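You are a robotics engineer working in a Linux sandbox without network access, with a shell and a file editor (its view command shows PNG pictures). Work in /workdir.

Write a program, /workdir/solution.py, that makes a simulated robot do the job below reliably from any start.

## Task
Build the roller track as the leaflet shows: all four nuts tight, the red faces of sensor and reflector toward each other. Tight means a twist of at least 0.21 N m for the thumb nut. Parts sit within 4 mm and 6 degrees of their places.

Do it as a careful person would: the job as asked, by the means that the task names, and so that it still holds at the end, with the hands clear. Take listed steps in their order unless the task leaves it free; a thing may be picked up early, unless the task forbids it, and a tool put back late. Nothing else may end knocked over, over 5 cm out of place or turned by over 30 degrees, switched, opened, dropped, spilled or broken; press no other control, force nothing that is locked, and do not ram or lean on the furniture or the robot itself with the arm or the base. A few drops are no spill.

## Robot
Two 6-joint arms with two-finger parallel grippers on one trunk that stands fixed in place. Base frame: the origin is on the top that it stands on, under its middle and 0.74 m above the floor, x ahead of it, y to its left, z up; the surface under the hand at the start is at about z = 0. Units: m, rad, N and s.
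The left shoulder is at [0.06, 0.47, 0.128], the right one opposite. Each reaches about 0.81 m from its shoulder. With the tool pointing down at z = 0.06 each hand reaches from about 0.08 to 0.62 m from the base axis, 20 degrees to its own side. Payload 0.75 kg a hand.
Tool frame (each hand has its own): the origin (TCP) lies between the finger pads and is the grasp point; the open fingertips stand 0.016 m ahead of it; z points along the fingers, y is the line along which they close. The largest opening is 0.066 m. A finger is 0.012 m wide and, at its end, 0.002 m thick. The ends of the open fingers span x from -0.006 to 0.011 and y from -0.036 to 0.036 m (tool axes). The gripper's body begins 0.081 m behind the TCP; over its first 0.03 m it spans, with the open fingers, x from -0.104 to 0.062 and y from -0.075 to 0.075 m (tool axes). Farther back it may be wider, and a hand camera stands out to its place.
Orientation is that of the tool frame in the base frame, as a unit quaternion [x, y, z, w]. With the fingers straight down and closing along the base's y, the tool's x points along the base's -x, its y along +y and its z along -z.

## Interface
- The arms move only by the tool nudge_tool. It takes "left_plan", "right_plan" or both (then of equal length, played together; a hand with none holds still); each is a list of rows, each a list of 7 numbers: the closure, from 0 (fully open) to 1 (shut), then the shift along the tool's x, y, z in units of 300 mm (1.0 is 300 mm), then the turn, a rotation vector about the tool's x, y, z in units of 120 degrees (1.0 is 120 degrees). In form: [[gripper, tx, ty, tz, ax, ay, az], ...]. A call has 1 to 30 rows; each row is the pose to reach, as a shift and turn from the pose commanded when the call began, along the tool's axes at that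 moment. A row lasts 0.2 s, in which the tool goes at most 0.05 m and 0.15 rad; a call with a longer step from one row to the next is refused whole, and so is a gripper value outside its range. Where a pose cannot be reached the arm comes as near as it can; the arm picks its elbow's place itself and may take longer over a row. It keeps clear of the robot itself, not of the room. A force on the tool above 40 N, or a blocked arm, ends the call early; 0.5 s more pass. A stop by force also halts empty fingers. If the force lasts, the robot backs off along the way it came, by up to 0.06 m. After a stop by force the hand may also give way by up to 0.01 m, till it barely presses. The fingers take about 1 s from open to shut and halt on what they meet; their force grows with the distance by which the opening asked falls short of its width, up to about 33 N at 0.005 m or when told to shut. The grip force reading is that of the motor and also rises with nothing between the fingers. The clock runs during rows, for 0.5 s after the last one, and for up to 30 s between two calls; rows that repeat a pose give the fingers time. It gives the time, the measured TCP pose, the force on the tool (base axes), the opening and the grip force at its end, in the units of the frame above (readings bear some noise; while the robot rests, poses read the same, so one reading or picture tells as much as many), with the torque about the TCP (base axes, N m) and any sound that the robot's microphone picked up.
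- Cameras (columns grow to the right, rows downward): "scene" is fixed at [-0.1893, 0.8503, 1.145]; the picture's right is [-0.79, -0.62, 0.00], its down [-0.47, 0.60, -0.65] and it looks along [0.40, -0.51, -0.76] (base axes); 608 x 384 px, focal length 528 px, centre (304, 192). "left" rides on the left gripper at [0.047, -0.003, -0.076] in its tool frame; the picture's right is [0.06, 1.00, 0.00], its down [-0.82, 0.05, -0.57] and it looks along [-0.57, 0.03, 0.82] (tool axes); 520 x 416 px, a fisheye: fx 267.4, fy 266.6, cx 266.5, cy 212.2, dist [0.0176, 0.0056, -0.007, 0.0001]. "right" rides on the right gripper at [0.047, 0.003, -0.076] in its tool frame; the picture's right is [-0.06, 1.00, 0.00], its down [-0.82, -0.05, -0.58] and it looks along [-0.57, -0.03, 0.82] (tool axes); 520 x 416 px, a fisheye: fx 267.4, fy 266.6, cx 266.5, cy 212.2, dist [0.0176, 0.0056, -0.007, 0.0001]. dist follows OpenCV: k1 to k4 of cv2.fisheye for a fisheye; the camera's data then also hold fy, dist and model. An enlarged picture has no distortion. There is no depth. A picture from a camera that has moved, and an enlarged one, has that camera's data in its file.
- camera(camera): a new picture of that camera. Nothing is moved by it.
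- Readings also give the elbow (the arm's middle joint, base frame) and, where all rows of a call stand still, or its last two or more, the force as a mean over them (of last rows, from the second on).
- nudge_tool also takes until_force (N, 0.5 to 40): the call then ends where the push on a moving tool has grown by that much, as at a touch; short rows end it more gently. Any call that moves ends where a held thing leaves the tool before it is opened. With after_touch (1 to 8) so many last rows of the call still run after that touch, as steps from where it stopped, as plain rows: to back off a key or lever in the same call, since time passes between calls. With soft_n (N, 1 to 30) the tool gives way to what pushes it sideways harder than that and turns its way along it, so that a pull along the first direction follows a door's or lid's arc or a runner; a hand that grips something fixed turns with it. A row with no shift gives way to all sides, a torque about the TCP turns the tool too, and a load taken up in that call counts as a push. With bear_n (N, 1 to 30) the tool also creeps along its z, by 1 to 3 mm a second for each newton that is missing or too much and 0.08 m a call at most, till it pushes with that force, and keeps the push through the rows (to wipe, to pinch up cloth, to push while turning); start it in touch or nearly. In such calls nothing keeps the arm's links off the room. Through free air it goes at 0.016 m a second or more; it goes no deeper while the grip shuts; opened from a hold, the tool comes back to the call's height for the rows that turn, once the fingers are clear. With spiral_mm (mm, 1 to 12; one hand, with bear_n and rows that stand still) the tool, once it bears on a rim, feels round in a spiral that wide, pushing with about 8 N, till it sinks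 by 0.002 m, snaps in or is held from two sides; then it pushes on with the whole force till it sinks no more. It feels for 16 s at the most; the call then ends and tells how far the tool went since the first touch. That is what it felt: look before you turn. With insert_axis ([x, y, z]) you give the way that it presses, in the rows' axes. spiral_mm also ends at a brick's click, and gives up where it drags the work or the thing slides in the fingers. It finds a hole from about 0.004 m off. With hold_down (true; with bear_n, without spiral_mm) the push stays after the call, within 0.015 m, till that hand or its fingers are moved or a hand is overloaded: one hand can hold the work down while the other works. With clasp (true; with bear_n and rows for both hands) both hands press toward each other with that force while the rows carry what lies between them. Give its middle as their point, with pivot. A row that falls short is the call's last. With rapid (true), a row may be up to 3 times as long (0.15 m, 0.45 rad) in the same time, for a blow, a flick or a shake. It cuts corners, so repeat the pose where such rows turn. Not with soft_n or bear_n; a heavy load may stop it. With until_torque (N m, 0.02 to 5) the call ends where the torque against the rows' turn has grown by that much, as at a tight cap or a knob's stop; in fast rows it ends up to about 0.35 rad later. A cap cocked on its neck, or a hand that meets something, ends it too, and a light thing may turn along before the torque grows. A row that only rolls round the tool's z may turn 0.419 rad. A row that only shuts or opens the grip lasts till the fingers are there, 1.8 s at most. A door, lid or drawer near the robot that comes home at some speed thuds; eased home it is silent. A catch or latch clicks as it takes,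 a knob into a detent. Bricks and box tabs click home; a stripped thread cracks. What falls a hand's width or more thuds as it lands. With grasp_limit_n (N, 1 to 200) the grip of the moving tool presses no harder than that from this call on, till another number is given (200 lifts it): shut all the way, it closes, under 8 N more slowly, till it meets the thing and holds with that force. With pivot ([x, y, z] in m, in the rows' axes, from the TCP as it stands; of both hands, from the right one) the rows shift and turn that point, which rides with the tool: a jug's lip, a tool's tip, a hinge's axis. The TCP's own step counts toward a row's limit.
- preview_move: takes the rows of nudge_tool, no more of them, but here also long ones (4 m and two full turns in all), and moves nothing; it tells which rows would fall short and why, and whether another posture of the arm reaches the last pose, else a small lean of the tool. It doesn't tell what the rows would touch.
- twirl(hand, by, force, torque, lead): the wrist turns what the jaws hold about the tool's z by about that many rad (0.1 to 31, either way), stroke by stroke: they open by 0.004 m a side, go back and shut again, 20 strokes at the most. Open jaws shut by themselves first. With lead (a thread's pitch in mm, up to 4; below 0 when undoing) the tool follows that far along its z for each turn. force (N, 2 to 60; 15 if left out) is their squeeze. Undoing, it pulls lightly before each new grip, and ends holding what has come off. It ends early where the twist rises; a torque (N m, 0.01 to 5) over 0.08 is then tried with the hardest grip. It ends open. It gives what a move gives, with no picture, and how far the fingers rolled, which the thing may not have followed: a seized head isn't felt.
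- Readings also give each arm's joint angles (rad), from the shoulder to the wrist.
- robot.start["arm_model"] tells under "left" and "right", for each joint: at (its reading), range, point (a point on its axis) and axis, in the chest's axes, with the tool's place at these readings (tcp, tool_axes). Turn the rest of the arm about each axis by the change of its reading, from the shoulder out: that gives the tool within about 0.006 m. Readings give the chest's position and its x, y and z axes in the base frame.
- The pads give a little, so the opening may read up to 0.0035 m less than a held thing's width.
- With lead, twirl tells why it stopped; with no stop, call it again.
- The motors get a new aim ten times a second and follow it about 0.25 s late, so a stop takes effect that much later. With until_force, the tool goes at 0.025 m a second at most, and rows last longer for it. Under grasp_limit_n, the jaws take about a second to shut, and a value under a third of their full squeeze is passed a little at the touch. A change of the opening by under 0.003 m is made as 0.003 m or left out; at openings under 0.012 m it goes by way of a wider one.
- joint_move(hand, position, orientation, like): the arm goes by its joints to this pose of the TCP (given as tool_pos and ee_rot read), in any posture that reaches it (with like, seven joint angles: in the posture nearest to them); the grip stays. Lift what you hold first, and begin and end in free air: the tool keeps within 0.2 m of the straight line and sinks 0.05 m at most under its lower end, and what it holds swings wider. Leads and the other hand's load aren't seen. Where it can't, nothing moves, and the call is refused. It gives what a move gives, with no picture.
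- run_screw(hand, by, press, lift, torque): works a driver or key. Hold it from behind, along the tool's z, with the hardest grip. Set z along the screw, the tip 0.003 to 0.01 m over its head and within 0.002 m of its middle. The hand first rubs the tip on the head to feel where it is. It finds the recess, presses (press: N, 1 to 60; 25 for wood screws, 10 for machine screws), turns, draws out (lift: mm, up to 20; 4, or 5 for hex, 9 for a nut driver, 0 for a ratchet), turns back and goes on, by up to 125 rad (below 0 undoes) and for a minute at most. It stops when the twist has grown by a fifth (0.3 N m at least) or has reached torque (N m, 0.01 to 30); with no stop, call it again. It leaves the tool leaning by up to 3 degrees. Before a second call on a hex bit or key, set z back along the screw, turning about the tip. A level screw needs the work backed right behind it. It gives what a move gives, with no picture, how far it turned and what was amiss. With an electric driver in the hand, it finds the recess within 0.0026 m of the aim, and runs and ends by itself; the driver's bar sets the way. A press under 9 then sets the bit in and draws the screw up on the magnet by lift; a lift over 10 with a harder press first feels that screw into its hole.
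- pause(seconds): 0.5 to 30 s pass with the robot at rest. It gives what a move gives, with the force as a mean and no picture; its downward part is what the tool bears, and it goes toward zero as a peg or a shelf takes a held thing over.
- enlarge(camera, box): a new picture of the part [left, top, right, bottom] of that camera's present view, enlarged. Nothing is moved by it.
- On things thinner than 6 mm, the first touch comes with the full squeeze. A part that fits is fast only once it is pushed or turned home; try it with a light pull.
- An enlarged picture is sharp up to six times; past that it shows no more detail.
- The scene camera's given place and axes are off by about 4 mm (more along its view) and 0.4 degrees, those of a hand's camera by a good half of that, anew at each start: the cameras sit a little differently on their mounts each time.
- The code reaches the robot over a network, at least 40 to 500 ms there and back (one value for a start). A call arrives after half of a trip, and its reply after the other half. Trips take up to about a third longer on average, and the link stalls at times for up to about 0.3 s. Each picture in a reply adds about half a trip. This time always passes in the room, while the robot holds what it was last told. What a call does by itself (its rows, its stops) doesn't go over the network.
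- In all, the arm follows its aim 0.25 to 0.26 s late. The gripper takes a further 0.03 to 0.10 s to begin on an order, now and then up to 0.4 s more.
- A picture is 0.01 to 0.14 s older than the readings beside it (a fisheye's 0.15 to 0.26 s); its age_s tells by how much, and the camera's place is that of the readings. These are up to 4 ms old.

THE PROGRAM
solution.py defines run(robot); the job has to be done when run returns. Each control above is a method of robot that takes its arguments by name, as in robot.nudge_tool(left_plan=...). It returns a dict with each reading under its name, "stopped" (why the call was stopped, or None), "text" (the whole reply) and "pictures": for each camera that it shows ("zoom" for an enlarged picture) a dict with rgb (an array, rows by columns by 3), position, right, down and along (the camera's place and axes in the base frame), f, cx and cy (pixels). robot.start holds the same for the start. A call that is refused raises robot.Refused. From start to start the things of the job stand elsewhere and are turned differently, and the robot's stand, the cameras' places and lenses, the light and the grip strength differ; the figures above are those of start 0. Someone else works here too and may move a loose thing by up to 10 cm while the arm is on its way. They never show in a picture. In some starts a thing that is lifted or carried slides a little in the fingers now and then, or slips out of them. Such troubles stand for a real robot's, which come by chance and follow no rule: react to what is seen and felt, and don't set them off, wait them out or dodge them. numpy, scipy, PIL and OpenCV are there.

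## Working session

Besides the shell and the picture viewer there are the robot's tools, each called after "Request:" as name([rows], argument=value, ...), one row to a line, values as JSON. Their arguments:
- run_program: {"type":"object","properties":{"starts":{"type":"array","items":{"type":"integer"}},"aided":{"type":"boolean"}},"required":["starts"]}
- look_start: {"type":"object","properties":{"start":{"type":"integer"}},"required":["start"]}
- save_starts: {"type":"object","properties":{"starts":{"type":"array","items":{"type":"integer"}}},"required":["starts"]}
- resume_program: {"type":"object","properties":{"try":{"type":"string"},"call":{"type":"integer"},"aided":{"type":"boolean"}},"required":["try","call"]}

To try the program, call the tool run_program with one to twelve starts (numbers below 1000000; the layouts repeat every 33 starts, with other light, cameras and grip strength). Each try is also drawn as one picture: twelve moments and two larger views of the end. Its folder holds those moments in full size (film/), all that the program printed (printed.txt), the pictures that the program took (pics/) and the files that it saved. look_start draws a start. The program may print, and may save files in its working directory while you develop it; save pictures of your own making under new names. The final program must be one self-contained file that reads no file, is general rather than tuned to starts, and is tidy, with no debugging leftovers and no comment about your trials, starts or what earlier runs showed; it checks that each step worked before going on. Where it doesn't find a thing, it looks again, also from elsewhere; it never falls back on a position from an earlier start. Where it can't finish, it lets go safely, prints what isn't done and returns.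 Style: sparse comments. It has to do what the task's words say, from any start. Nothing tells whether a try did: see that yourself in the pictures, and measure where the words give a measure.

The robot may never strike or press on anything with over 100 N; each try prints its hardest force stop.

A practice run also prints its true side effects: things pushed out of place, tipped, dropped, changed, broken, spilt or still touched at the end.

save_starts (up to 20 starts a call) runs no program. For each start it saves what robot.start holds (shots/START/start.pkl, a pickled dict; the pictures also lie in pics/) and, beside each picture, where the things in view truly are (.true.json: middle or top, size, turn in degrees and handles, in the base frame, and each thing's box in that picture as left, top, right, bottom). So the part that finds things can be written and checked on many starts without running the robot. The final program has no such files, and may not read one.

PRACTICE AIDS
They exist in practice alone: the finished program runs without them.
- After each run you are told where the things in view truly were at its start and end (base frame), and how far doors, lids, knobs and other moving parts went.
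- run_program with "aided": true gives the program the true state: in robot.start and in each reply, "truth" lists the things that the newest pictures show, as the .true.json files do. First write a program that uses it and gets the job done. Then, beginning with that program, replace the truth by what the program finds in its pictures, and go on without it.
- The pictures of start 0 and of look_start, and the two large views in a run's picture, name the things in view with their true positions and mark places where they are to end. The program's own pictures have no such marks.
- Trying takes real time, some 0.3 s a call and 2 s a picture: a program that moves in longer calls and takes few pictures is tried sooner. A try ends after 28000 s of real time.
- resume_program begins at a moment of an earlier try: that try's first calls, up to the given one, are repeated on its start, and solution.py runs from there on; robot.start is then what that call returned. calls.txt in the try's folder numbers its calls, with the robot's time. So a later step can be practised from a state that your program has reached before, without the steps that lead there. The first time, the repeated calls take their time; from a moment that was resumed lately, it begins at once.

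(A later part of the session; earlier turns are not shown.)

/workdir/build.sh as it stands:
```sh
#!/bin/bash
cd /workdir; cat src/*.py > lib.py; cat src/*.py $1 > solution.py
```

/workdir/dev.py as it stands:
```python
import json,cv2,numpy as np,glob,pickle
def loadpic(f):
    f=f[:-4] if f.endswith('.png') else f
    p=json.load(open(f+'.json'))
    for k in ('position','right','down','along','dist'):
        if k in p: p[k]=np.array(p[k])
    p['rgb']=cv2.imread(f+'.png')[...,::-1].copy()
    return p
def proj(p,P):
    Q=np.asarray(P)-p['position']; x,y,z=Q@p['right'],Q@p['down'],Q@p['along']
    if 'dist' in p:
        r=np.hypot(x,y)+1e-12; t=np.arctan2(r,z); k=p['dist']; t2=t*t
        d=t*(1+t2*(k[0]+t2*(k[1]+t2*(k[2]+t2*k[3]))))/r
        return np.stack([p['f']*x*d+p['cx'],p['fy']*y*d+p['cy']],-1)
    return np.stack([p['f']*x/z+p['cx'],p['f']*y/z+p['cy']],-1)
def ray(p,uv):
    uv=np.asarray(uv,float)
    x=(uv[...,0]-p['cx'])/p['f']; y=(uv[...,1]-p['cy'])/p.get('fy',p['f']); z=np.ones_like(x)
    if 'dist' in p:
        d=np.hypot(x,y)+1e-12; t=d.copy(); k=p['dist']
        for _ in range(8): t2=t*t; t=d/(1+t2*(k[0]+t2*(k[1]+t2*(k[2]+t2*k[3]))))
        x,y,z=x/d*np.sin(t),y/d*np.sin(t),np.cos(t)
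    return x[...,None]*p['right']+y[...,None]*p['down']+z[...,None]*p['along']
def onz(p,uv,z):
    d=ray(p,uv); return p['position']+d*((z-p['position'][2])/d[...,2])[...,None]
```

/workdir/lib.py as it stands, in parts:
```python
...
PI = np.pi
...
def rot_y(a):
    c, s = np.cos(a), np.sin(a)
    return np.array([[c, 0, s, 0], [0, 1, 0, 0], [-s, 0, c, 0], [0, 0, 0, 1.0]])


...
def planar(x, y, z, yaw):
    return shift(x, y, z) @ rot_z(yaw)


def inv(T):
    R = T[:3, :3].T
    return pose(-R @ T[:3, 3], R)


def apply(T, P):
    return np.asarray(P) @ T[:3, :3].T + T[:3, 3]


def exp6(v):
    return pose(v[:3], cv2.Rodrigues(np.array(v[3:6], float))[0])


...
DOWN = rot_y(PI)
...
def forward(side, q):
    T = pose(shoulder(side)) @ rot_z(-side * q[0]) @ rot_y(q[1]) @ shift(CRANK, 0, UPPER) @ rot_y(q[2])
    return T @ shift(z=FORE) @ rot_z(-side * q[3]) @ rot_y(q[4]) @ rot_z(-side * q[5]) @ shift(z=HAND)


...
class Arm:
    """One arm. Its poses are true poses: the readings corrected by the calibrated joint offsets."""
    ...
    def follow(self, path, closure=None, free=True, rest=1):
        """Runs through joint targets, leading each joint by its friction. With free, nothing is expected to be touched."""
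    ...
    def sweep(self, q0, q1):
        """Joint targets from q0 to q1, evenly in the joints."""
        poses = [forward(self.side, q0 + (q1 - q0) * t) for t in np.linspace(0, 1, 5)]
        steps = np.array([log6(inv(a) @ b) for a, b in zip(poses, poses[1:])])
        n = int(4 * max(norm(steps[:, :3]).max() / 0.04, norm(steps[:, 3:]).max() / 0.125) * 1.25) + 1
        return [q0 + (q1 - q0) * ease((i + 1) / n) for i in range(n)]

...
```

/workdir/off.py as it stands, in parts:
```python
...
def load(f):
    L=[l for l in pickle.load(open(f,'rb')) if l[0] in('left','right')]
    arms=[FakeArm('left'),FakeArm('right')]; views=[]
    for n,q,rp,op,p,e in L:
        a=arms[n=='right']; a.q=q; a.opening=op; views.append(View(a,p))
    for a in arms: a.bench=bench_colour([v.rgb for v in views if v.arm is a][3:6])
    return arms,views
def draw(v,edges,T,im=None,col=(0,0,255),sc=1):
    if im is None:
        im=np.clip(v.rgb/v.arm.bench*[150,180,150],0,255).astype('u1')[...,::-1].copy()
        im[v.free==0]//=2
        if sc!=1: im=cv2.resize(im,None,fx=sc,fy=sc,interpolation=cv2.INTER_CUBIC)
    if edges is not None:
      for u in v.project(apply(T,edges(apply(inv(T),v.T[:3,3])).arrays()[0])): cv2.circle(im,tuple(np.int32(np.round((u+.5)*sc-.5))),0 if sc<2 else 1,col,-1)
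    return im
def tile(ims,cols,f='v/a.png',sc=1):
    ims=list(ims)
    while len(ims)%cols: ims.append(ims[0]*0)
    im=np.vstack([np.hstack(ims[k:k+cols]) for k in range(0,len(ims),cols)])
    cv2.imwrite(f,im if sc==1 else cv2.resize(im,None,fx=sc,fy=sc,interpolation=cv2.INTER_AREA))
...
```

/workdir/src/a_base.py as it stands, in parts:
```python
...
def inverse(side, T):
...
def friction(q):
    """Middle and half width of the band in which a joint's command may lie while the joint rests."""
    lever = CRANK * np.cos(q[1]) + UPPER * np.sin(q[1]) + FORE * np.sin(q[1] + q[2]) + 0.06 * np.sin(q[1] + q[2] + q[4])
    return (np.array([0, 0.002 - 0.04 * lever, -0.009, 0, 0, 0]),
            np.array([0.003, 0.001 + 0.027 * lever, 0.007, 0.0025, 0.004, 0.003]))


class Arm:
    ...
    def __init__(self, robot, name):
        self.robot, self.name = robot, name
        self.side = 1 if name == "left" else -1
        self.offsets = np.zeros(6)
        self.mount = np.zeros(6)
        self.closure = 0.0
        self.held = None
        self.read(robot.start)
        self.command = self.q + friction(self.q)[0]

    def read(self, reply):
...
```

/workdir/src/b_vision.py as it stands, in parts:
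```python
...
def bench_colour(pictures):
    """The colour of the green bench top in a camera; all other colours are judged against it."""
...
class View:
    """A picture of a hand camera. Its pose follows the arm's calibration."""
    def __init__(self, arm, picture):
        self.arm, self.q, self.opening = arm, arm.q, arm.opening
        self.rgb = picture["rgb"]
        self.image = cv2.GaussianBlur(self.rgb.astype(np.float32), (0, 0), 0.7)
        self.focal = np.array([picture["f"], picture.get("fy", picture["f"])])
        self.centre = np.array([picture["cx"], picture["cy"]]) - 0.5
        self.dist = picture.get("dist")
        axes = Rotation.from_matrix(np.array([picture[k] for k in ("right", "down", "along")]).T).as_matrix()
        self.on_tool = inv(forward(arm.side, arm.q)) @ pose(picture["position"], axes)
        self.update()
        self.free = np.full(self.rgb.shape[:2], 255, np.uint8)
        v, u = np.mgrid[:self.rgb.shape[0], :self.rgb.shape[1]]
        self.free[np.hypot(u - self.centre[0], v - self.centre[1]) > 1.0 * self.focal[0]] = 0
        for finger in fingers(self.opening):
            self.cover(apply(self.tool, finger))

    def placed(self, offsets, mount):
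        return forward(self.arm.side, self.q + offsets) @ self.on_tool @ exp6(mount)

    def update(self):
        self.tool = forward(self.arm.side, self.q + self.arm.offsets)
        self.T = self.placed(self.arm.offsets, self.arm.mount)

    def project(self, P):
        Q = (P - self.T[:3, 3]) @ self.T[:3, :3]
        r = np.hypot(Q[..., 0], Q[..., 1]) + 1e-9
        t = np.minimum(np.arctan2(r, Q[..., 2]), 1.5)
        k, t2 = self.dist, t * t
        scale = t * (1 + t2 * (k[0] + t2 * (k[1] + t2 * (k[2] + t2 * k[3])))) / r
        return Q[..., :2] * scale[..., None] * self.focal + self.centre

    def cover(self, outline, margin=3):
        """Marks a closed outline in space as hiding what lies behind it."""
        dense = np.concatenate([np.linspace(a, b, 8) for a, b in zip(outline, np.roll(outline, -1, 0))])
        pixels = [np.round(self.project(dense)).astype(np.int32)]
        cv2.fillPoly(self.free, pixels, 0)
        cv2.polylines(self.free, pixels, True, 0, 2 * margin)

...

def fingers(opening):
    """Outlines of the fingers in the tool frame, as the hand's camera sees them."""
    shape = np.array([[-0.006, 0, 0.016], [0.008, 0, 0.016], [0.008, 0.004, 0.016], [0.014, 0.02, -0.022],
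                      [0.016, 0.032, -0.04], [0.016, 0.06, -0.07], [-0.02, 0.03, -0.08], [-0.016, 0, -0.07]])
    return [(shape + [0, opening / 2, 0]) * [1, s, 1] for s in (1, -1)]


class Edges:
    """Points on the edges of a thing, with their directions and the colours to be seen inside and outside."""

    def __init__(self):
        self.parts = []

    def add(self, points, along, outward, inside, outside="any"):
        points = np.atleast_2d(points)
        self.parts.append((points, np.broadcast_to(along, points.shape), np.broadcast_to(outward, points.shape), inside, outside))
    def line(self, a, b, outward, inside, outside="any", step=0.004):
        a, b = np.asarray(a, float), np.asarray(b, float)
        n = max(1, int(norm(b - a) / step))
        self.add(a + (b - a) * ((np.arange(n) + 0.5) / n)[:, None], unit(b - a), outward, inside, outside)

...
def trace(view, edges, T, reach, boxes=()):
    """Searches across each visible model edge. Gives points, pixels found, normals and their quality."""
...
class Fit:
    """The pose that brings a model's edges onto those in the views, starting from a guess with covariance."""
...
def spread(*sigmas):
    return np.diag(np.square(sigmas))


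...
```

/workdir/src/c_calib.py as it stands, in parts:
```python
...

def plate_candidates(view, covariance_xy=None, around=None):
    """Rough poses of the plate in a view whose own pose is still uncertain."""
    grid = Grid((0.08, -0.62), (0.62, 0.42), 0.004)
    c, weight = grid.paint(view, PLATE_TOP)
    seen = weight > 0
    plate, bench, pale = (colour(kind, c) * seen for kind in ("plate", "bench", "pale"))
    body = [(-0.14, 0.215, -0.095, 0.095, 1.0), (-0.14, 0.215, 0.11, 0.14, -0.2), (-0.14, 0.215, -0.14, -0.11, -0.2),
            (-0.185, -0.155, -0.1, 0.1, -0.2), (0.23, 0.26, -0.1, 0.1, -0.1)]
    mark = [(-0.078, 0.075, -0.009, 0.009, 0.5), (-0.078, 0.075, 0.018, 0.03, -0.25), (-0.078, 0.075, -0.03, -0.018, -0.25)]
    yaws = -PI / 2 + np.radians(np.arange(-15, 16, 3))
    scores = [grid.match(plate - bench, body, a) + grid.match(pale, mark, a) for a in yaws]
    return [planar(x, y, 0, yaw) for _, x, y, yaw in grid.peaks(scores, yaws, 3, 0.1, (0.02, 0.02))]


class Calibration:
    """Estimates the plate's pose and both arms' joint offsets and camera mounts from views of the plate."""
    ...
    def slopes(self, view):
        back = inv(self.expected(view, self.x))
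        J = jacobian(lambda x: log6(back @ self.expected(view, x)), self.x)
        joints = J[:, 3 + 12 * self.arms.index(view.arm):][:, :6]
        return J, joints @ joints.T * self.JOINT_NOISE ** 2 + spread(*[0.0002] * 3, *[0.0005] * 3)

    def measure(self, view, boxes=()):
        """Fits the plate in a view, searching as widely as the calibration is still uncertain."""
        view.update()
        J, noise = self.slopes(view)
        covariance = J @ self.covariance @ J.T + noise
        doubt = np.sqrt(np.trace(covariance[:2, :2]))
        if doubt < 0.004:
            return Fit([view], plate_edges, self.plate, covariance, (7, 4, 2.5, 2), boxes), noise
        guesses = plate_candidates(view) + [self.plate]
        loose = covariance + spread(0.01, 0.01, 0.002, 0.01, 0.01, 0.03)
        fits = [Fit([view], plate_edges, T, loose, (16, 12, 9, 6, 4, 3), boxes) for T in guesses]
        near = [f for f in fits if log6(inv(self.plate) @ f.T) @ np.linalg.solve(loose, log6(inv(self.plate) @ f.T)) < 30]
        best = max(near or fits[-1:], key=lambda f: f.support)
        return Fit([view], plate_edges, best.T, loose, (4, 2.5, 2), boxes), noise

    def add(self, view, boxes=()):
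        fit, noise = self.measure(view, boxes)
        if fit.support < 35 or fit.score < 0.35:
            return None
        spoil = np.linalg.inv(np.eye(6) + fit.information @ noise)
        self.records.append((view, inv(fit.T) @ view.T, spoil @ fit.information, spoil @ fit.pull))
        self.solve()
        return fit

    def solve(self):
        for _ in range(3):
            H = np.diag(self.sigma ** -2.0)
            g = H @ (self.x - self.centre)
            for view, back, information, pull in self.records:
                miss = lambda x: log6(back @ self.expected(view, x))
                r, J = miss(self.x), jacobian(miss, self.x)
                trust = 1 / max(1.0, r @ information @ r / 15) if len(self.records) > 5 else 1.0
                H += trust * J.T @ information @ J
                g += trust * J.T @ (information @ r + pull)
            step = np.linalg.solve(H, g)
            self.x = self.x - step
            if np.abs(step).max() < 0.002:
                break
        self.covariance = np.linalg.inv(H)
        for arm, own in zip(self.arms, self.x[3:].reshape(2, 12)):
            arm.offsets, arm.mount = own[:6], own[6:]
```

```bash
cd /workdir && python3 -c "
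import pickle,numpy as np
for s in (6,8,24,30,9):
    d=pickle.load(open(f'shots/{s}/start.pkl','rb')); p=d['pictures']['scene']
    print(s,p['position'],p['along'],p['f'],p['rgb'].shape)
"; cat runs/011_start1/printed.txt | head; tail -5 runs/011_start1/calls.txt | cut -c1-200
```

```text
6 [-0.0516  0.8028  0.3444] [ 0.4916 -0.8306 -0.2617] 527.5 (384, 608, 3)
8 [-0.3111  1.167   0.5154] [ 0.5487 -0.778  -0.3061] 527.5 (384, 608, 3)
24 [-0.1082  1.2522  0.6608] [ 0.3632 -0.8254 -0.4321] 527.5 (384, 608, 3)
30 [-0.6528  0.7832  0.9574] [ 0.708  -0.4504 -0.544 ] 527.5 (384, 608, 3)
9 [-0.3388  0.5579  0.7874] [ 0.5196 -0.6133 -0.5949] 519.8 (384, 608, 3)
46 73.3 s nudge_tool
47 74.5 s nudge_tool
48 75.7 s nudge_tool
49 76.9 s nudge_tool
50 77.0 s camera
```

View /workdir/shots/6/pics/000_scene.png

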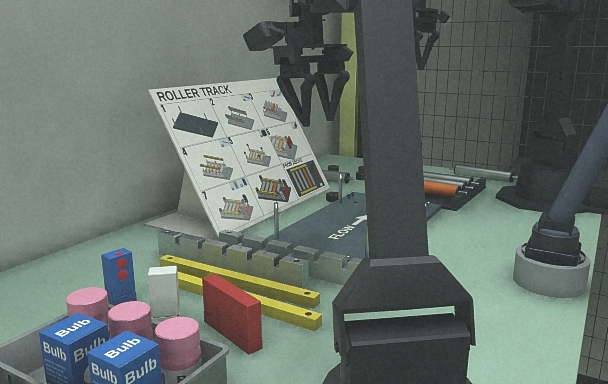

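```bash
cd /workdir && cat > exp2.py <<'E'
import pickle
def run(robot):
    a=Arm(robot,'left'); out=[]
    cam=robot.start['pictures']['scene']
    P=np.array([.36,.47,.17])
    d=P-cam['position']; yaw=np.arctan2(d[1],d[0])
    def px(P):
        Q=P-cam['position']; return np.array([Q@cam['right'],Q@cam['down']])/(Q@cam['along'])*cam['f']+[cam['cx'],cam['cy']]
    for k,(dy,cl) in enumerate(((PI/2,0),(0,0),(0,.6),(0,1),(PI,0.5))):
        T=planar(*P,yaw+dy)@DOWN
        a.follow(a.sweep(a.q,a.solve(T)),closure=cl,rest=6)
        pics=[]
        for zc,h in ((-.1,125),(-.03,52)):
            c=px(apply(a.tool,[0,0,zc])); c=np.clip(c,h,[608-h,384-h])
            pics.append(robot.enlarge(camera='scene',box=[int(c[0]-h),int(c[1]-h),int(c[0]+h),int(c[1]+h)])['pictures']['zoom'])
        out.append((a.tool,a.opening,pics,robot.camera(camera='left')['pictures']['left']))
        print(cl,a.opening)
    pickle.dump(out,open('log.pkl','wb'))
E
./build.sh exp2.py
```

```text
(no output)
```

Request:
run_program(starts=[6])

```text
start 6: the program ran to its end; ended at 24 s after 21 calls; force stops 0; side effects: none; picture: runs/012_start6/film.png
truly, at the start (base frame, m): slotted rail middle [0.354, 0.154, 0.02], turned 0.0 degrees; guide strip middle [0.402, 0.242, 0.008], turned 1.0 degrees; slotted rail middle [0.444, 0.203, 0.02], turned -179.0 degrees; guide strip middle [0.372, 0.287, 0.008], turned -1.0 degrees; plain roller middle [0.3, -0.452, 0.024], turned -93.0 degrees; plain roller middle [0.232, -0.615, 0.014], turned 82.0 degrees; plain roller middle [0.595, -0.376, 0.014], turned -87.0 degrees; brake roller middle [0.305, -0.356, 0.024], turned -93.0 degrees; plain roller middle [0.302, -0.404, 0.024], turned -93.0 degrees; light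 sensor middle [0.497, 0.369, 0.038], turned -102.0 degrees; reflector middle [0.403, 0.379, 0.038], turned -139.0 degrees; end stop middle [0.316, 0.357, 0.031], turned 71.0 degrees; thumb nut middle [0.607, -0.469, 0.009], turned -127.0 degrees; thumb nut middle [0.477, -0.222, 0.009], turned -97.0 degrees; thumb nut middle [0.507, -0.441, 0.009], turned -5.0 degrees; roller cradle middle [0.302, -0.404, 0.014], turned -93.0 degrees
truly, at the end (base frame, m): slotted rail middle [0.354, 0.154, 0.02], turned 0.0 degrees; guide strip middle [0.402, 0.242, 0.008], turned 1.0 degrees; slotted rail middle [0.444, 0.203, 0.02], turned -179.0 degrees; guide strip middle [0.372, 0.287, 0.008], turned -1.0 degrees; plain roller middle [0.3, -0.452, 0.024], turned -93.0 degrees; plain roller middle [0.232, -0.615, 0.014], turned 82.0 degrees; plain roller middle [0.595, -0.376, 0.014], turned -87.0 degrees; brake roller middle [0.305, -0.356, 0.024], turned -93.0 degrees; plain roller middle [0.302, -0.404, 0.024], turned -93.0 degrees; light sensor middle [0.497, 0.369, 0.038], turned -102.0 degrees; reflector middle [0.403, 0.379, 0.038], turned -139.0 degrees; end stop middle [0.316, 0.357, 0.031], turned 71.0 degrees; thumb nut middle [0.607, -0.469, 0.009], turned -127.0 degrees; thumb nut middle [0.477, -0.222, 0.009], turned -97.0 degrees; thumb nut middle [0.529, -0.507, 0.009], turned 78.0 degrees; thumb nut middle [0.507, -0.441, 0.009], turned -5.0 degrees
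0 0.066
0 0.066
0.6 0.026
1 0.0
0.5 0.033
```

```bash
cd /workdir && cat > t5.py <<'E'
from off import *
from dev import proj
L=pickle.load(open('runs/012_start6/log.pkl','rb'))
def rect(T,p,axis,lo,hi,zlo,zhi,S,step):
    a=np.arange(lo,hi,1/S)/1000; z=np.arange(zlo,zhi,1/S)/1000
    A,Z=np.meshgrid(a,z); P=np.zeros(A.shape+(3,)); P[...,axis]=A; P[...,2]=Z
    uv=proj(p,apply(T,P)).astype('f')-.5
    im=cv2.remap(p['rgb'][...,::-1].copy(),uv[...,0],uv[...,1],cv2.INTER_CUBIC)
    im=np.clip(255*(im/200.)**.7,0,255).astype('u1'); g=im.copy()
    for v in range(lo+(-lo)%step,hi,step): cv2.line(g,(int((v-lo)*S),0),(int((v-lo)*S),9999),(0,255,255) if v==0 else (255,100,0),1); cv2.putText(im,str(v),(int((v-lo)*S)+1,10),0,.35,(0,0,255),1)
    for v in range(zlo+(-zlo)%step,zhi,step): cv2.line(g,(0,int((v-zlo)*S)),(9999,int((v-zlo)*S)),(0,255,255) if v==0 else (255,100,0),1); cv2.putText(im,str(v),(1,int((v-zlo)*S)-1),0,.35,(0,0,255),1)
    return cv2.addWeighted(im,.75,g,.25,0)
tile([rect(L[k][0],L[k][2][0],ax,-130,130,-230,30,2.3,20) for k,ax in ((0,0),(1,1),(4,1))],3)
tile([rect(L[k][0],L[k][2][1],ax,-50,50,-80,30,4.5,10) for k,ax in ((0,0),(1,1),(2,1),(3,1))],4,'v/b.png')
E
python3 t5.py
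```

```text
(no output)
```

View /workdir/v/a.png

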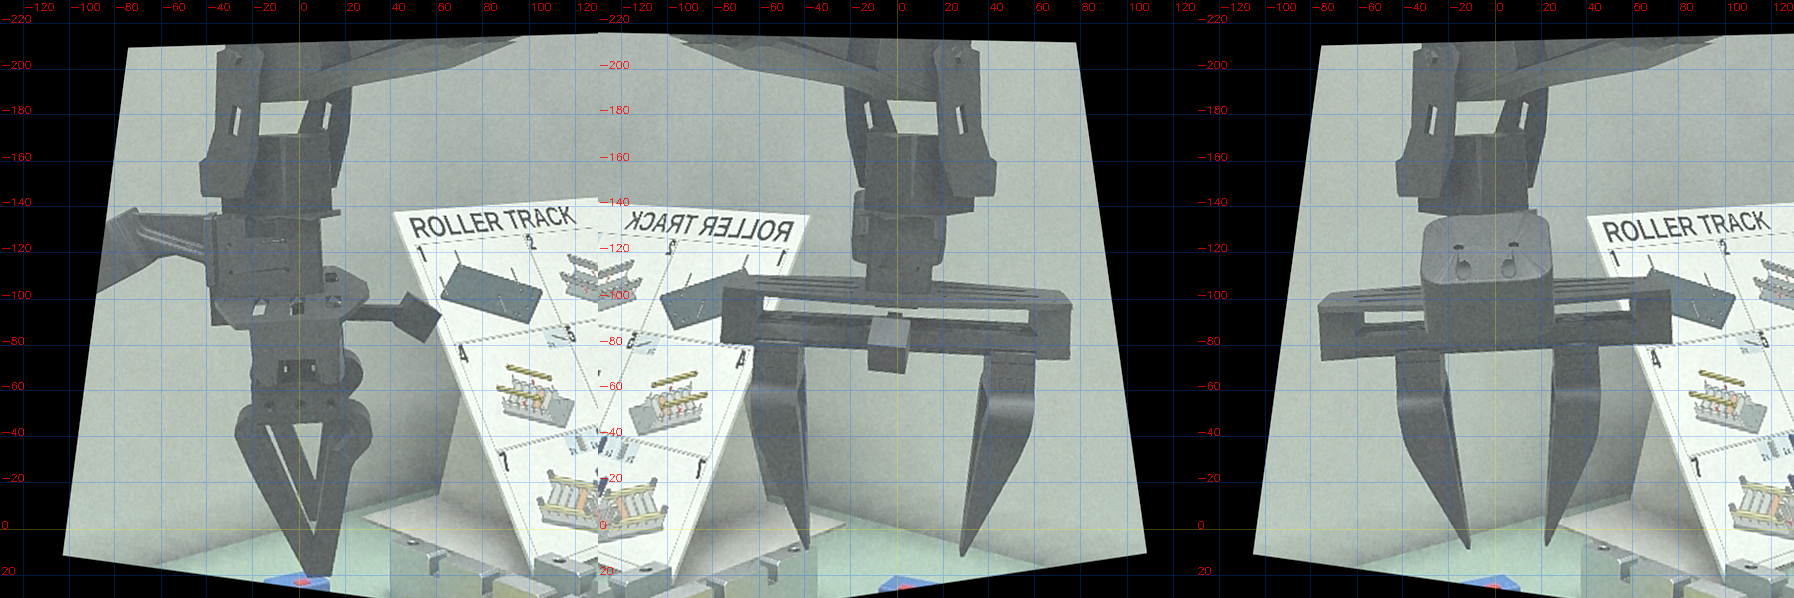

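View /workdir/v/b.png

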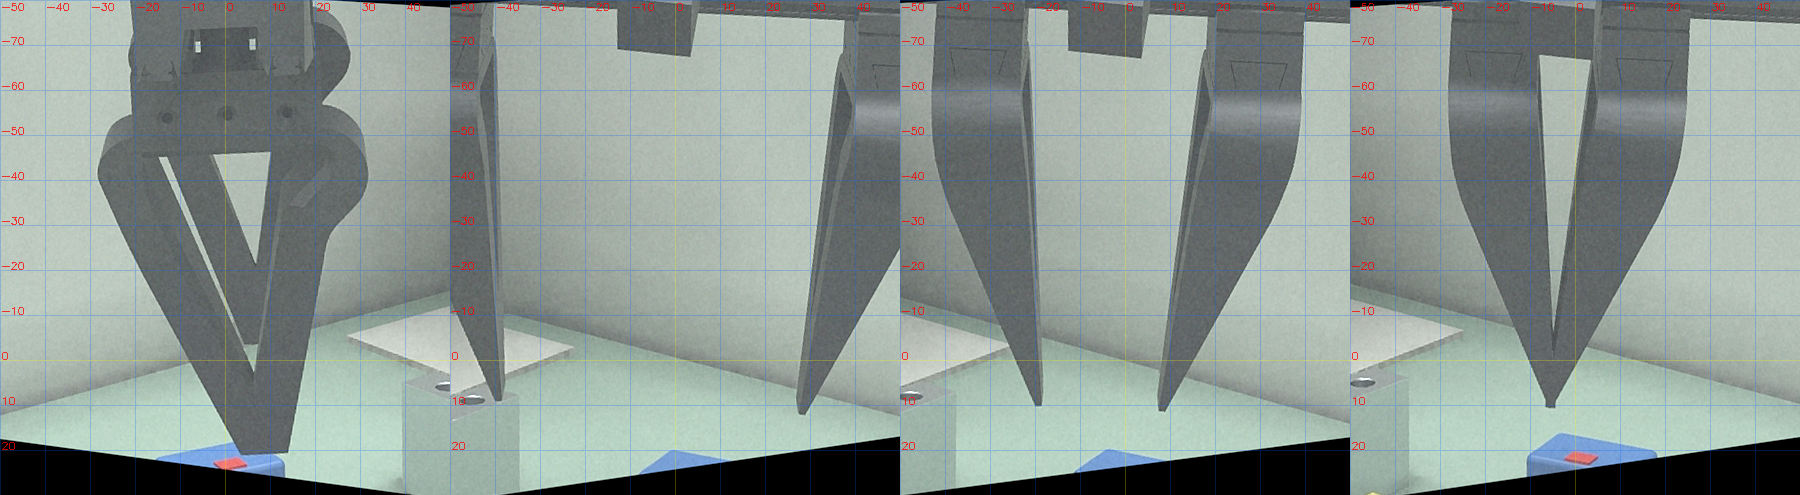

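```bash
cd /workdir
cat > t6.py <<'E'
from off import *
from dev import ray
L=pickle.load(open('runs/012_start6/log.pkl','rb'))
ims=[]
for k in (1,2,3):
    T,op,_,p=L[k]
    im=np.clip(255*(p['rgb'][...,::-1]/220.)**.6,0,255).astype('u1')
    from dev import proj
    big=cv2.resize(im,None,fx=3,fy=3,interpolation=cv2.INTER_CUBIC)
    for s in (1,-1):
      for x in (-.006,0,.006,.011):
        u=proj(p,apply(T,[x,s*op/2,.016]))*3-.5
        cv2.circle(big,tuple(np.int32(np.round(u))),2,(0,0,255) if x==0 else (255,0,0),-1)
    ims.append(big[420:1248,330:1230] if k else big)
    print(op,apply(inv(T),p['position']))
tile([cv2.resize(i,None,fx=.66,fy=.66,interpolation=cv2.INTER_AREA) for i in ims],3)
E
python3 t6.py
```

```text
0.066 [ 0.  -0.  -0.1]
0.026 [ 0.  -0.  -0.1]
0.0 [ 0.  -0.  -0.1]
```

View /workdir/v/a.png

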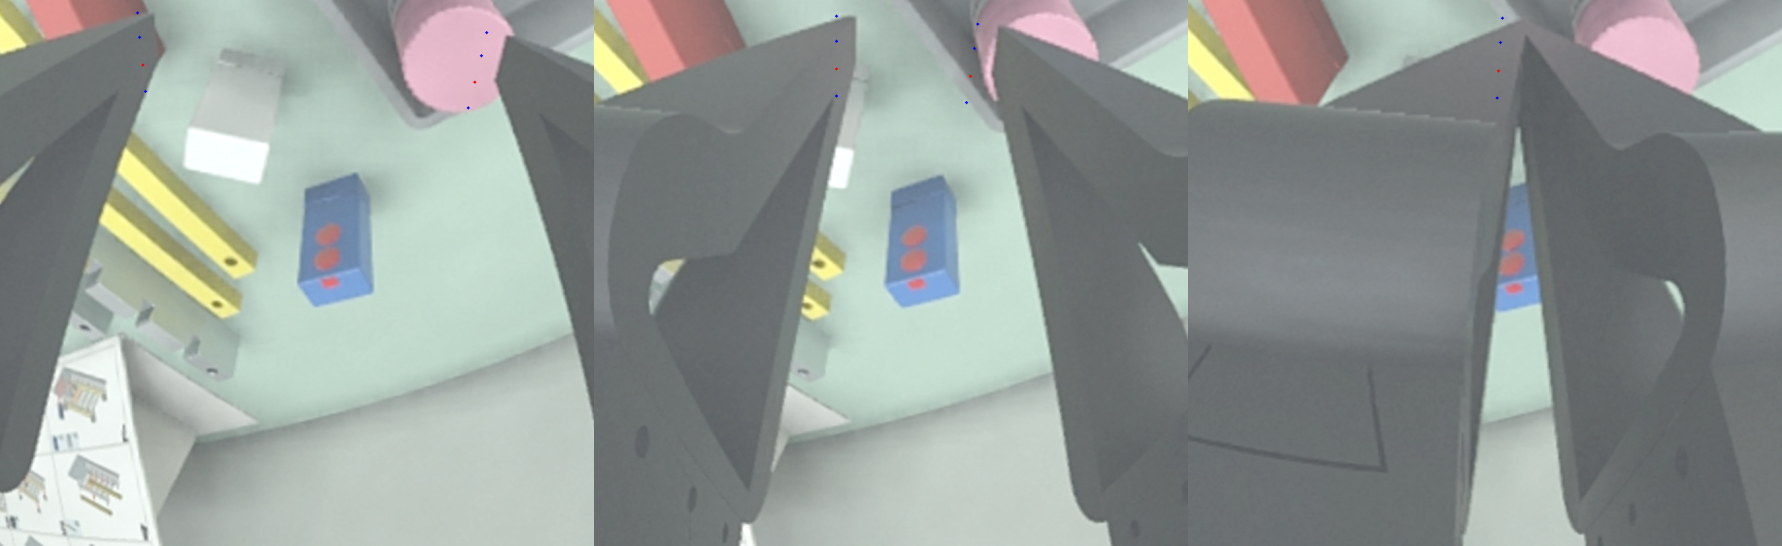

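```bash
cd /workdir && cat > t6.py <<'E'
from off import *
D=pickle.load(open('v/cal.pkl','rb')); ims=[]
for s in (1,5,6,9,17,21,22,30):
  arms,views,C=D[s]
  print(s,arms[0].mount*1000,arms[1].mount*1000)
  for v in (views[1],views[11]):
    v.update(); im=np.clip(255*(v.rgb[...,::-1]/v.arm.bench.max()/1.3)**.7,0,255).astype('u1')
    for sg in (1,-1):
        P=apply(v.tool,[[x,sg*v.opening/2,.016] for x in (0,.002,.011)]); U=v.project(P); c=np.int32(np.round(U[1:].mean(0)))
        big=cv2.resize(im[c[1]-22:c[1]+22,c[0]-18:c[0]+18],None,fx=5,fy=5,interpolation=cv2.INTER_CUBIC)
        for u in U[1:]: cv2.circle(big,tuple(np.int32(np.round((u-c+[18,22]+.5)*5-.5))),2,(0,0,255),-1)
        ims.append(big)
tile(ims,8)
E
python3 t6.py
```

```text
1 [-1.2  2.7  0.5 -3.3 -0.4 -1.4] [ 1.4 -2.4 -2.8 -3.7 -0.9  1.6]
5 [-0.1 -1.8 -1.4 -1.7 -2.9 -1.3] [-2.3  1.3  2.3  2.  -1.5  0.2]
6 [-3.5  2.   1.9 -1.1 -2.1  1.2] [ 1.3 -1.8 -1.8 -0.8 -1.2 -1. ]
9 [ 0.   1.6  0.3 -2.3  0.3 -0.8] [-1.8 -2.7  0.7 -6.8  2.3 -0.4]
17 [-0.9 -1.7 -3.9 -0.6  1.9  1. ] [-0.5  0.2 -3.  -3.   2.  -1.9]
21 [ 0.2 -3.4 -2.4 -2.3 -4.   0.5] [-1.4 -0.9 -0.6 -1.3 -2.4  0.5]
22 [ 0.1 -0.9  0.6 -4.  -0.1  0.2] [-1.6  1.4  1.7 -1.4  0.3  0.3]
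30 [ 2.8 -0.5 -1.1 -2.3  3.8  0.5] [ 0.2  0.1 -3.3 -0.2 -0.6  2.2]
```

View /workdir/v/a.png

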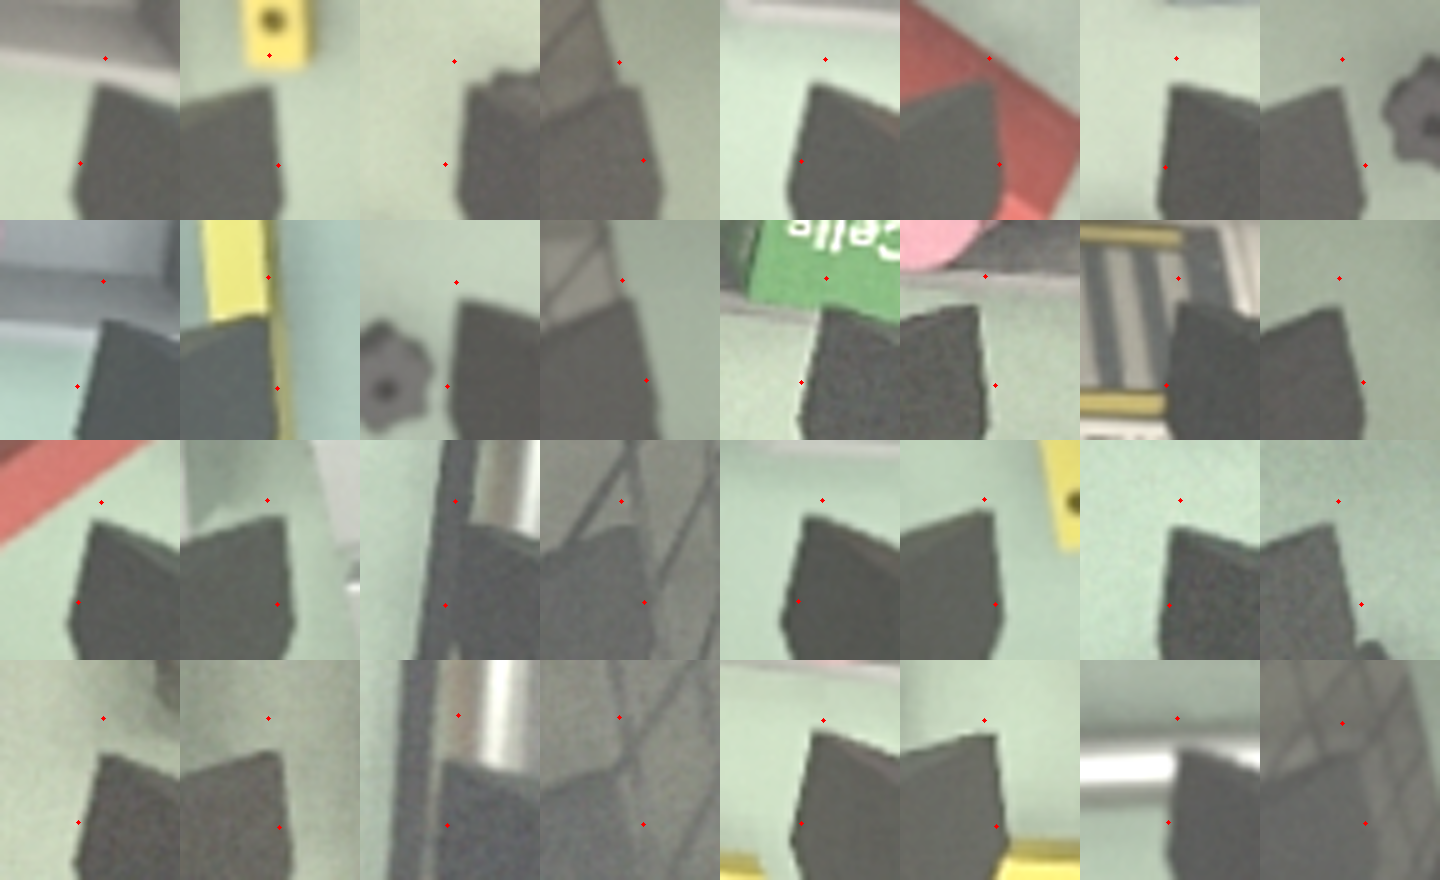

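```bash
cd /workdir
cat > t7.py <<'E'
from off import *
ims=[]
for s in (1,4,5,6,9,17,21,22,30):
    arms,views=load(f'runs/011_start{s}/log.pkl')
    for i in (14,15,4):
        C=Calibration(arms)
        fit,_=C.measure(views[i])
        let=(np.abs(fit.points[:,1])<.03)&(np.abs(fit.points[:,0])<.1)
        print(s,i,f'{fit.support:.0f}/{fit.seen} let {fit.agree[let].sum():.0f}/{let.sum()}',fit.T[:2,3]*1000,end=' | ')
        if s in(4,9,22) : ims.append(draw(views[i],plate_edges,fit.T))
    print()
tile(ims,3,sc=.8)
E
python3 t7.py
```

```text
1 14 215/308 let 77/104 [341.7 -38.9] | 1 15 187/220 let 21/33 [336.7 -32.8] | 1 4 181/263 let 71/104 [339.9 -40. ] | 
4 14 82/215 let 6/104 [ 277.  -382.8] | 4 15 187/280 let 71/94 [290.4   6.2] | 4 4 149/213 let 82/104 [275.7   3.4] | 
5 14 211/295 let 86/104 [ 358.7 -159.3] | 5 15 214/271 let 75/104 [ 362.6 -153.2] | 5 4 182/218 let 75/104 [ 355.9 -150.2] | 
6 14 218/301 let 91/104 [342.9 -49.5] | 6 15 196/223 let 43/48 [341.1 -52.7] | 6 4 197/259 let 90/104 [366.  -47.4] | 
9 14 199/292 let 95/104 [ 339.6 -263.3] | 9 15 189/236 let 48/60 [ 342.6 -273.8] | 9 4 117/192 let 56/85 [ 356.6 -235.7] | 
17 14 30/296 let 6/104 [359.7  -6.4] | 17 15 140/169 let 0/0 [373.4  78.9] | 17 4 210/314 let 84/104 [356.3 114. ] | 
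21 14 246/291 let 96/104 [ 363.9 -154.9] | 21 15 248/268 let 90/104 [ 367.4 -144. ] | 21 4 187/217 let 83/104 [ 381.7 -153.7] | 
22 14 87/298 let 6/104 [ 349.8 -162.1] | 22 15 124/166 let 0/1 [355.8 112.6] | 22 4 206/291 let 82/104 [353.8  76.7] | 
30 14 190/302 let 87/104 [345.4  -5.8] | 30 15 135/205 let 22/22 [347.    1.8] | 30 4 175/253 let 95/104 [338.1   6.1] | 
```

View /workdir/v/a.png

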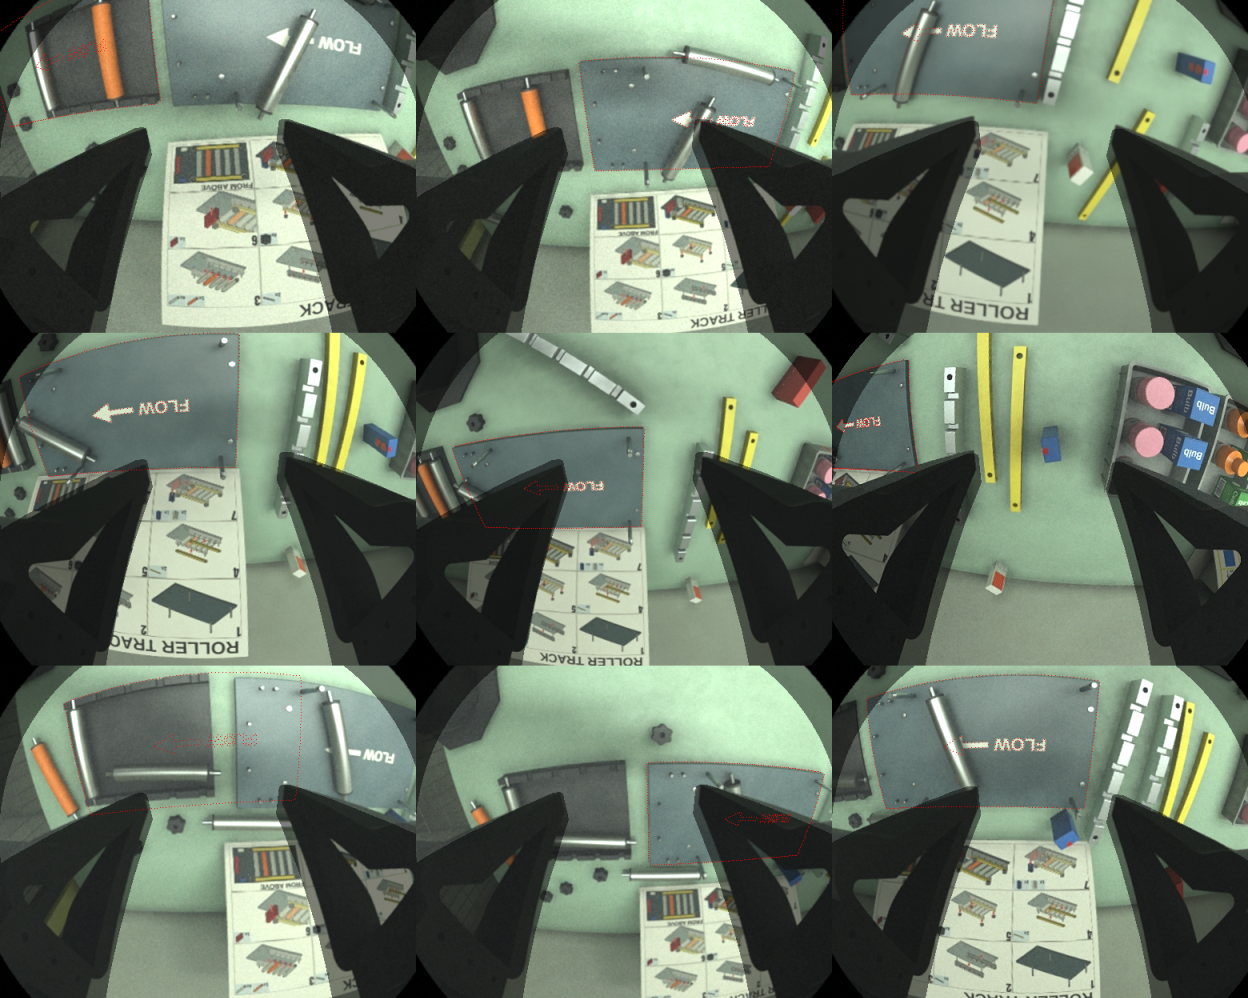

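```bash
cd /workdir && python3 - <<'E'
import re
s=open('src/a_base.py').read()
s=s.replace("""                self.command = self.q + friction(self.q)[0]
                return reply["stopped"]""","""                self.command = self.q
                return reply["stopped"]""")
s=s.replace("""        self.held = None
""","""        self.held = None
        self.bench = None
""")
open('src/a_base.py','w').write(s)
s=open('src/c_calib.py').read()
s=s.replace("def plate_candidates(view, covariance_xy=None, around=None):","def plate_candidates(view):")
a=s.index("    def measure(self"); b=s.index("    def solve(self")
s=s[:a]+'''    def measure(self, view, boxes=()):
        """Fits the plate in a view, searching as widely as the calibration is still uncertain."""
        view.update()
        J, noise = self.slopes(view)
        covariance = J @ self.covariance @ J.T + noise
        if np.trace(covariance[:2, :2]) < 0.004 ** 2:
            fit = Fit([view], plate_edges, self.plate, covariance, (7, 4, 2.5, 2), boxes)
            return (fit if fit.support > 30 and fit.score > 0.35 else None), noise
        loose = covariance + spread(0.01, 0.01, 0.002, 0.01, 0.01, 0.03)
        fits = [Fit([view], plate_edges, T, loose, (16, 12, 9, 6, 4, 3), boxes) for T in plate_candidates(view) + [self.plate]]
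        fit = Fit([view], plate_edges, max(fits, key=lambda f: f.support).T, loose, (4, 2.5, 2), boxes)
        lettering = fit.agree[np.all(np.abs(fit.points[:, :2]) < [0.1, 0.03], axis=1)].sum()
        return (fit if lettering > 35 and fit.score > 0.45 else None), noise

    def add(self, view, boxes=()):
        fit, noise = self.measure(view, boxes)
        if fit:
            spoil = np.linalg.inv(np.eye(6) + fit.information @ noise)
            self.records.append((view, inv(fit.T) @ view.T, spoil @ fit.information, spoil @ fit.pull))
            self.solve()
        return fit

'''+s[b:]
open('src/c_calib.py','w').write(s)
s=open('src/b_vision.py').read()
a=s.index("def fingers(opening)"); b=s.index("class Edges")
s=s[:a]+'''def fingers(opening):
    """Outlines of the fingers in the tool frame, as the hand's camera sees them."""
    shape = np.array([[-0.001, 0, 0.016], [0.009, 0, 0.016], [0.009, 0.002, 0.016], [0.017, 0.022, -0.028], [0.027, 0.026, -0.04],
                      [0.027, 0.03, -0.06], [0.03, 0.06, -0.075], [-0.02, 0.03, -0.08], [-0.028, 0.005, -0.06], [-0.029, 0.004, -0.043]])
    return [(shape + [0, opening / 2, 0]) * [1, s, 1] for s in (1, -1)]


'''+s[b:]
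open('src/b_vision.py','w').write(s)
E
cat > t6.py <<'E'
from off import *
L=pickle.load(open('runs/012_start6/log.pkl','rb'))
arms,views,C=pickle.load(open('v/cal.pkl','rb'))[6]; a=arms[0]; ims=[]
for k in (1,2,4):
    T,op,_,p=L[k]; a.q=inverse(1,T); a.opening=op; v=View(a,p)
    im=np.clip(255*(p['rgb'][...,::-1]/220.)**.6,0,255).astype('u1').copy()
    cs,_=cv2.findContours(v.free,cv2.RETR_LIST,cv2.CHAIN_APPROX_NONE); cv2.drawContours(im,cs,-1,(0,0,255),1); ims.append(im)
tile(ims,3)
E
./build.sh exp2.py; python3 t6.py
```

```text
(no output)
```

View /workdir/v/a.png

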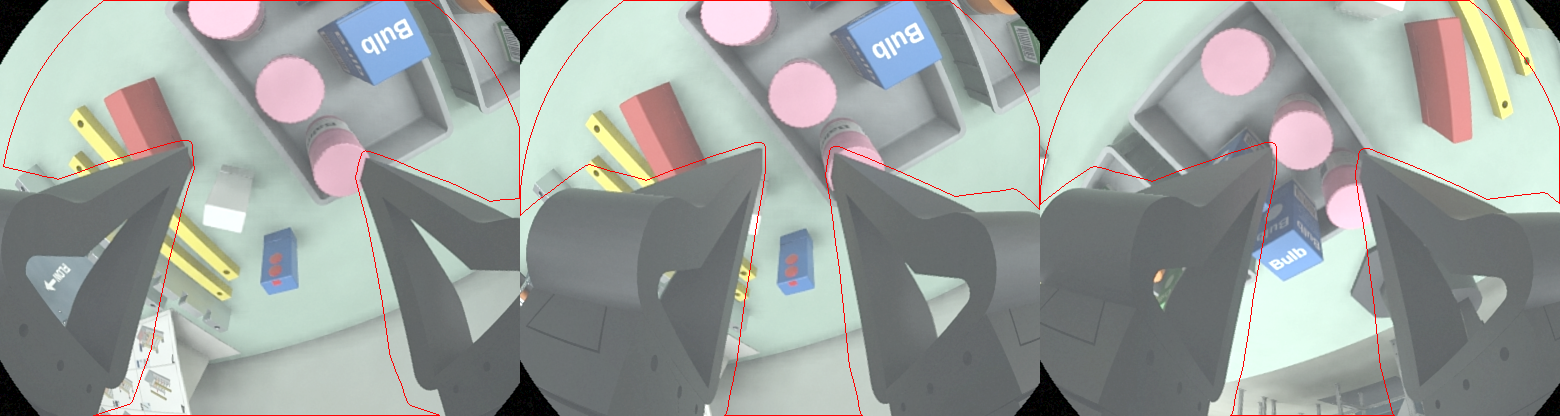

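```bash
cd /workdir && python3 - <<'E'
s=open('src/b_vision.py').read()
s=s.replace("[-0.028, 0.005, -0.06], [-0.029, 0.004, -0.043]","[-0.028, 0.007, -0.06], [-0.029, 0.0055, -0.043]")
a=s.index("        self.update()\n        self.free"); b=s.index("    def project(self")
s=s[:a]+'''        self.update()

    def placed(self, offsets, mount):
        return forward(self.arm.side, self.q + offsets) @ self.on_tool @ exp6(mount)

    def update(self):
        self.tool = forward(self.arm.side, self.q + self.arm.offsets)
        self.T = self.placed(self.arm.offsets, self.arm.mount)
        self.free = np.zeros(self.rgb.shape[:2], np.uint8)
        cv2.circle(self.free, tuple(int(c) for c in self.centre), int(self.focal[0]), 255, -1)
        for finger in fingers(self.opening):
            self.cover(apply(self.tool, finger))

'''+s[b:]
open('src/b_vision.py','w').write(s)
E
cat > exp3.py <<'E'
import pickle
def hover(x, y, z, yaw=0.0, tilt=0.0):
    return planar(x, y, z, yaw) @ DOWN @ rot_y(-tilt)
def run(robot):
    out=[]; views=[]
    arms=[Arm(robot,'left'),Arm(robot,'right')]
    C=Calibration(arms)
    def go(a,T):
        q=a.solve(T,.03)
        if q is None: return False
        st=a.follow(a.sweep(a.q,q),rest=2)
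        if st: print('stopped',st)
        return True
    def look(a,tag,p=None):
        p=p or robot.camera(camera=a.name)['pictures'][a.name]
        out.append((a.name,a.q,tag,a.opening,p,None)); views.append(View(a,p))
        a.bench=bench_colour([v.rgb for v in views if v.arm is a][:4])
        return views[-1]
    def park(a): go(a,hover(.25,.42*a.side,.27))
    for a in arms: look(a,'start',robot.start['pictures'][a.name])
    for a in arms:
        go(a,hover(.31,.14*a.side,.27)); look(a,'first')
    for v in views[::-1]: C.add(v)
    if not C.records:
        print('no plate')
    x0,y0=C.x[:2]
    park(arms[1])
    for a in arms:
        s=a.side
        for dx,dy,z,yaw,tilt in ((-.03,.1,.2,-90,8),(.015,.1,.14,-130,0),(-.07,.06,.14,-45,0),(-.05,.05,.15,30,0),(-.12,.1,.2,0,-10),(-.02,.08,.17,-20,20)):
            for extra in np.arange(0,.4,.02):
                if go(a,hover(x0+dx,y0-.03+s*(dy+extra),z,np.radians(yaw)*s,np.radians(tilt))):
                    C.add(look(a,'cal')); break
        x0,y0=C.x[:2]
        for dx,dy,z,tilt in ((-.17,.17,.27,0),(0,.2,.27,0),(.11,.22,.29,10),(.14,.42,.29,8),(0,.42,.28,0),(-.14,.42,.28,0)):
            for extra in np.arange(0,.4,.02):
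                if go(a,hover(max(x0+dx,.17),y0+s*(dy+extra),z,0,np.radians(tilt))) or go(a,hover(max(x0+dx,.17)+extra,y0+s*dy,z,0,np.radians(tilt))):
                    look(a,'survey'); break
        park(a)
    print(np.round(C.x[:3],3),len(C.records),len(views))
    pickle.dump(out,open('log.pkl','wb'))
E
./build.sh exp3.py
```

```text
(no output)
```

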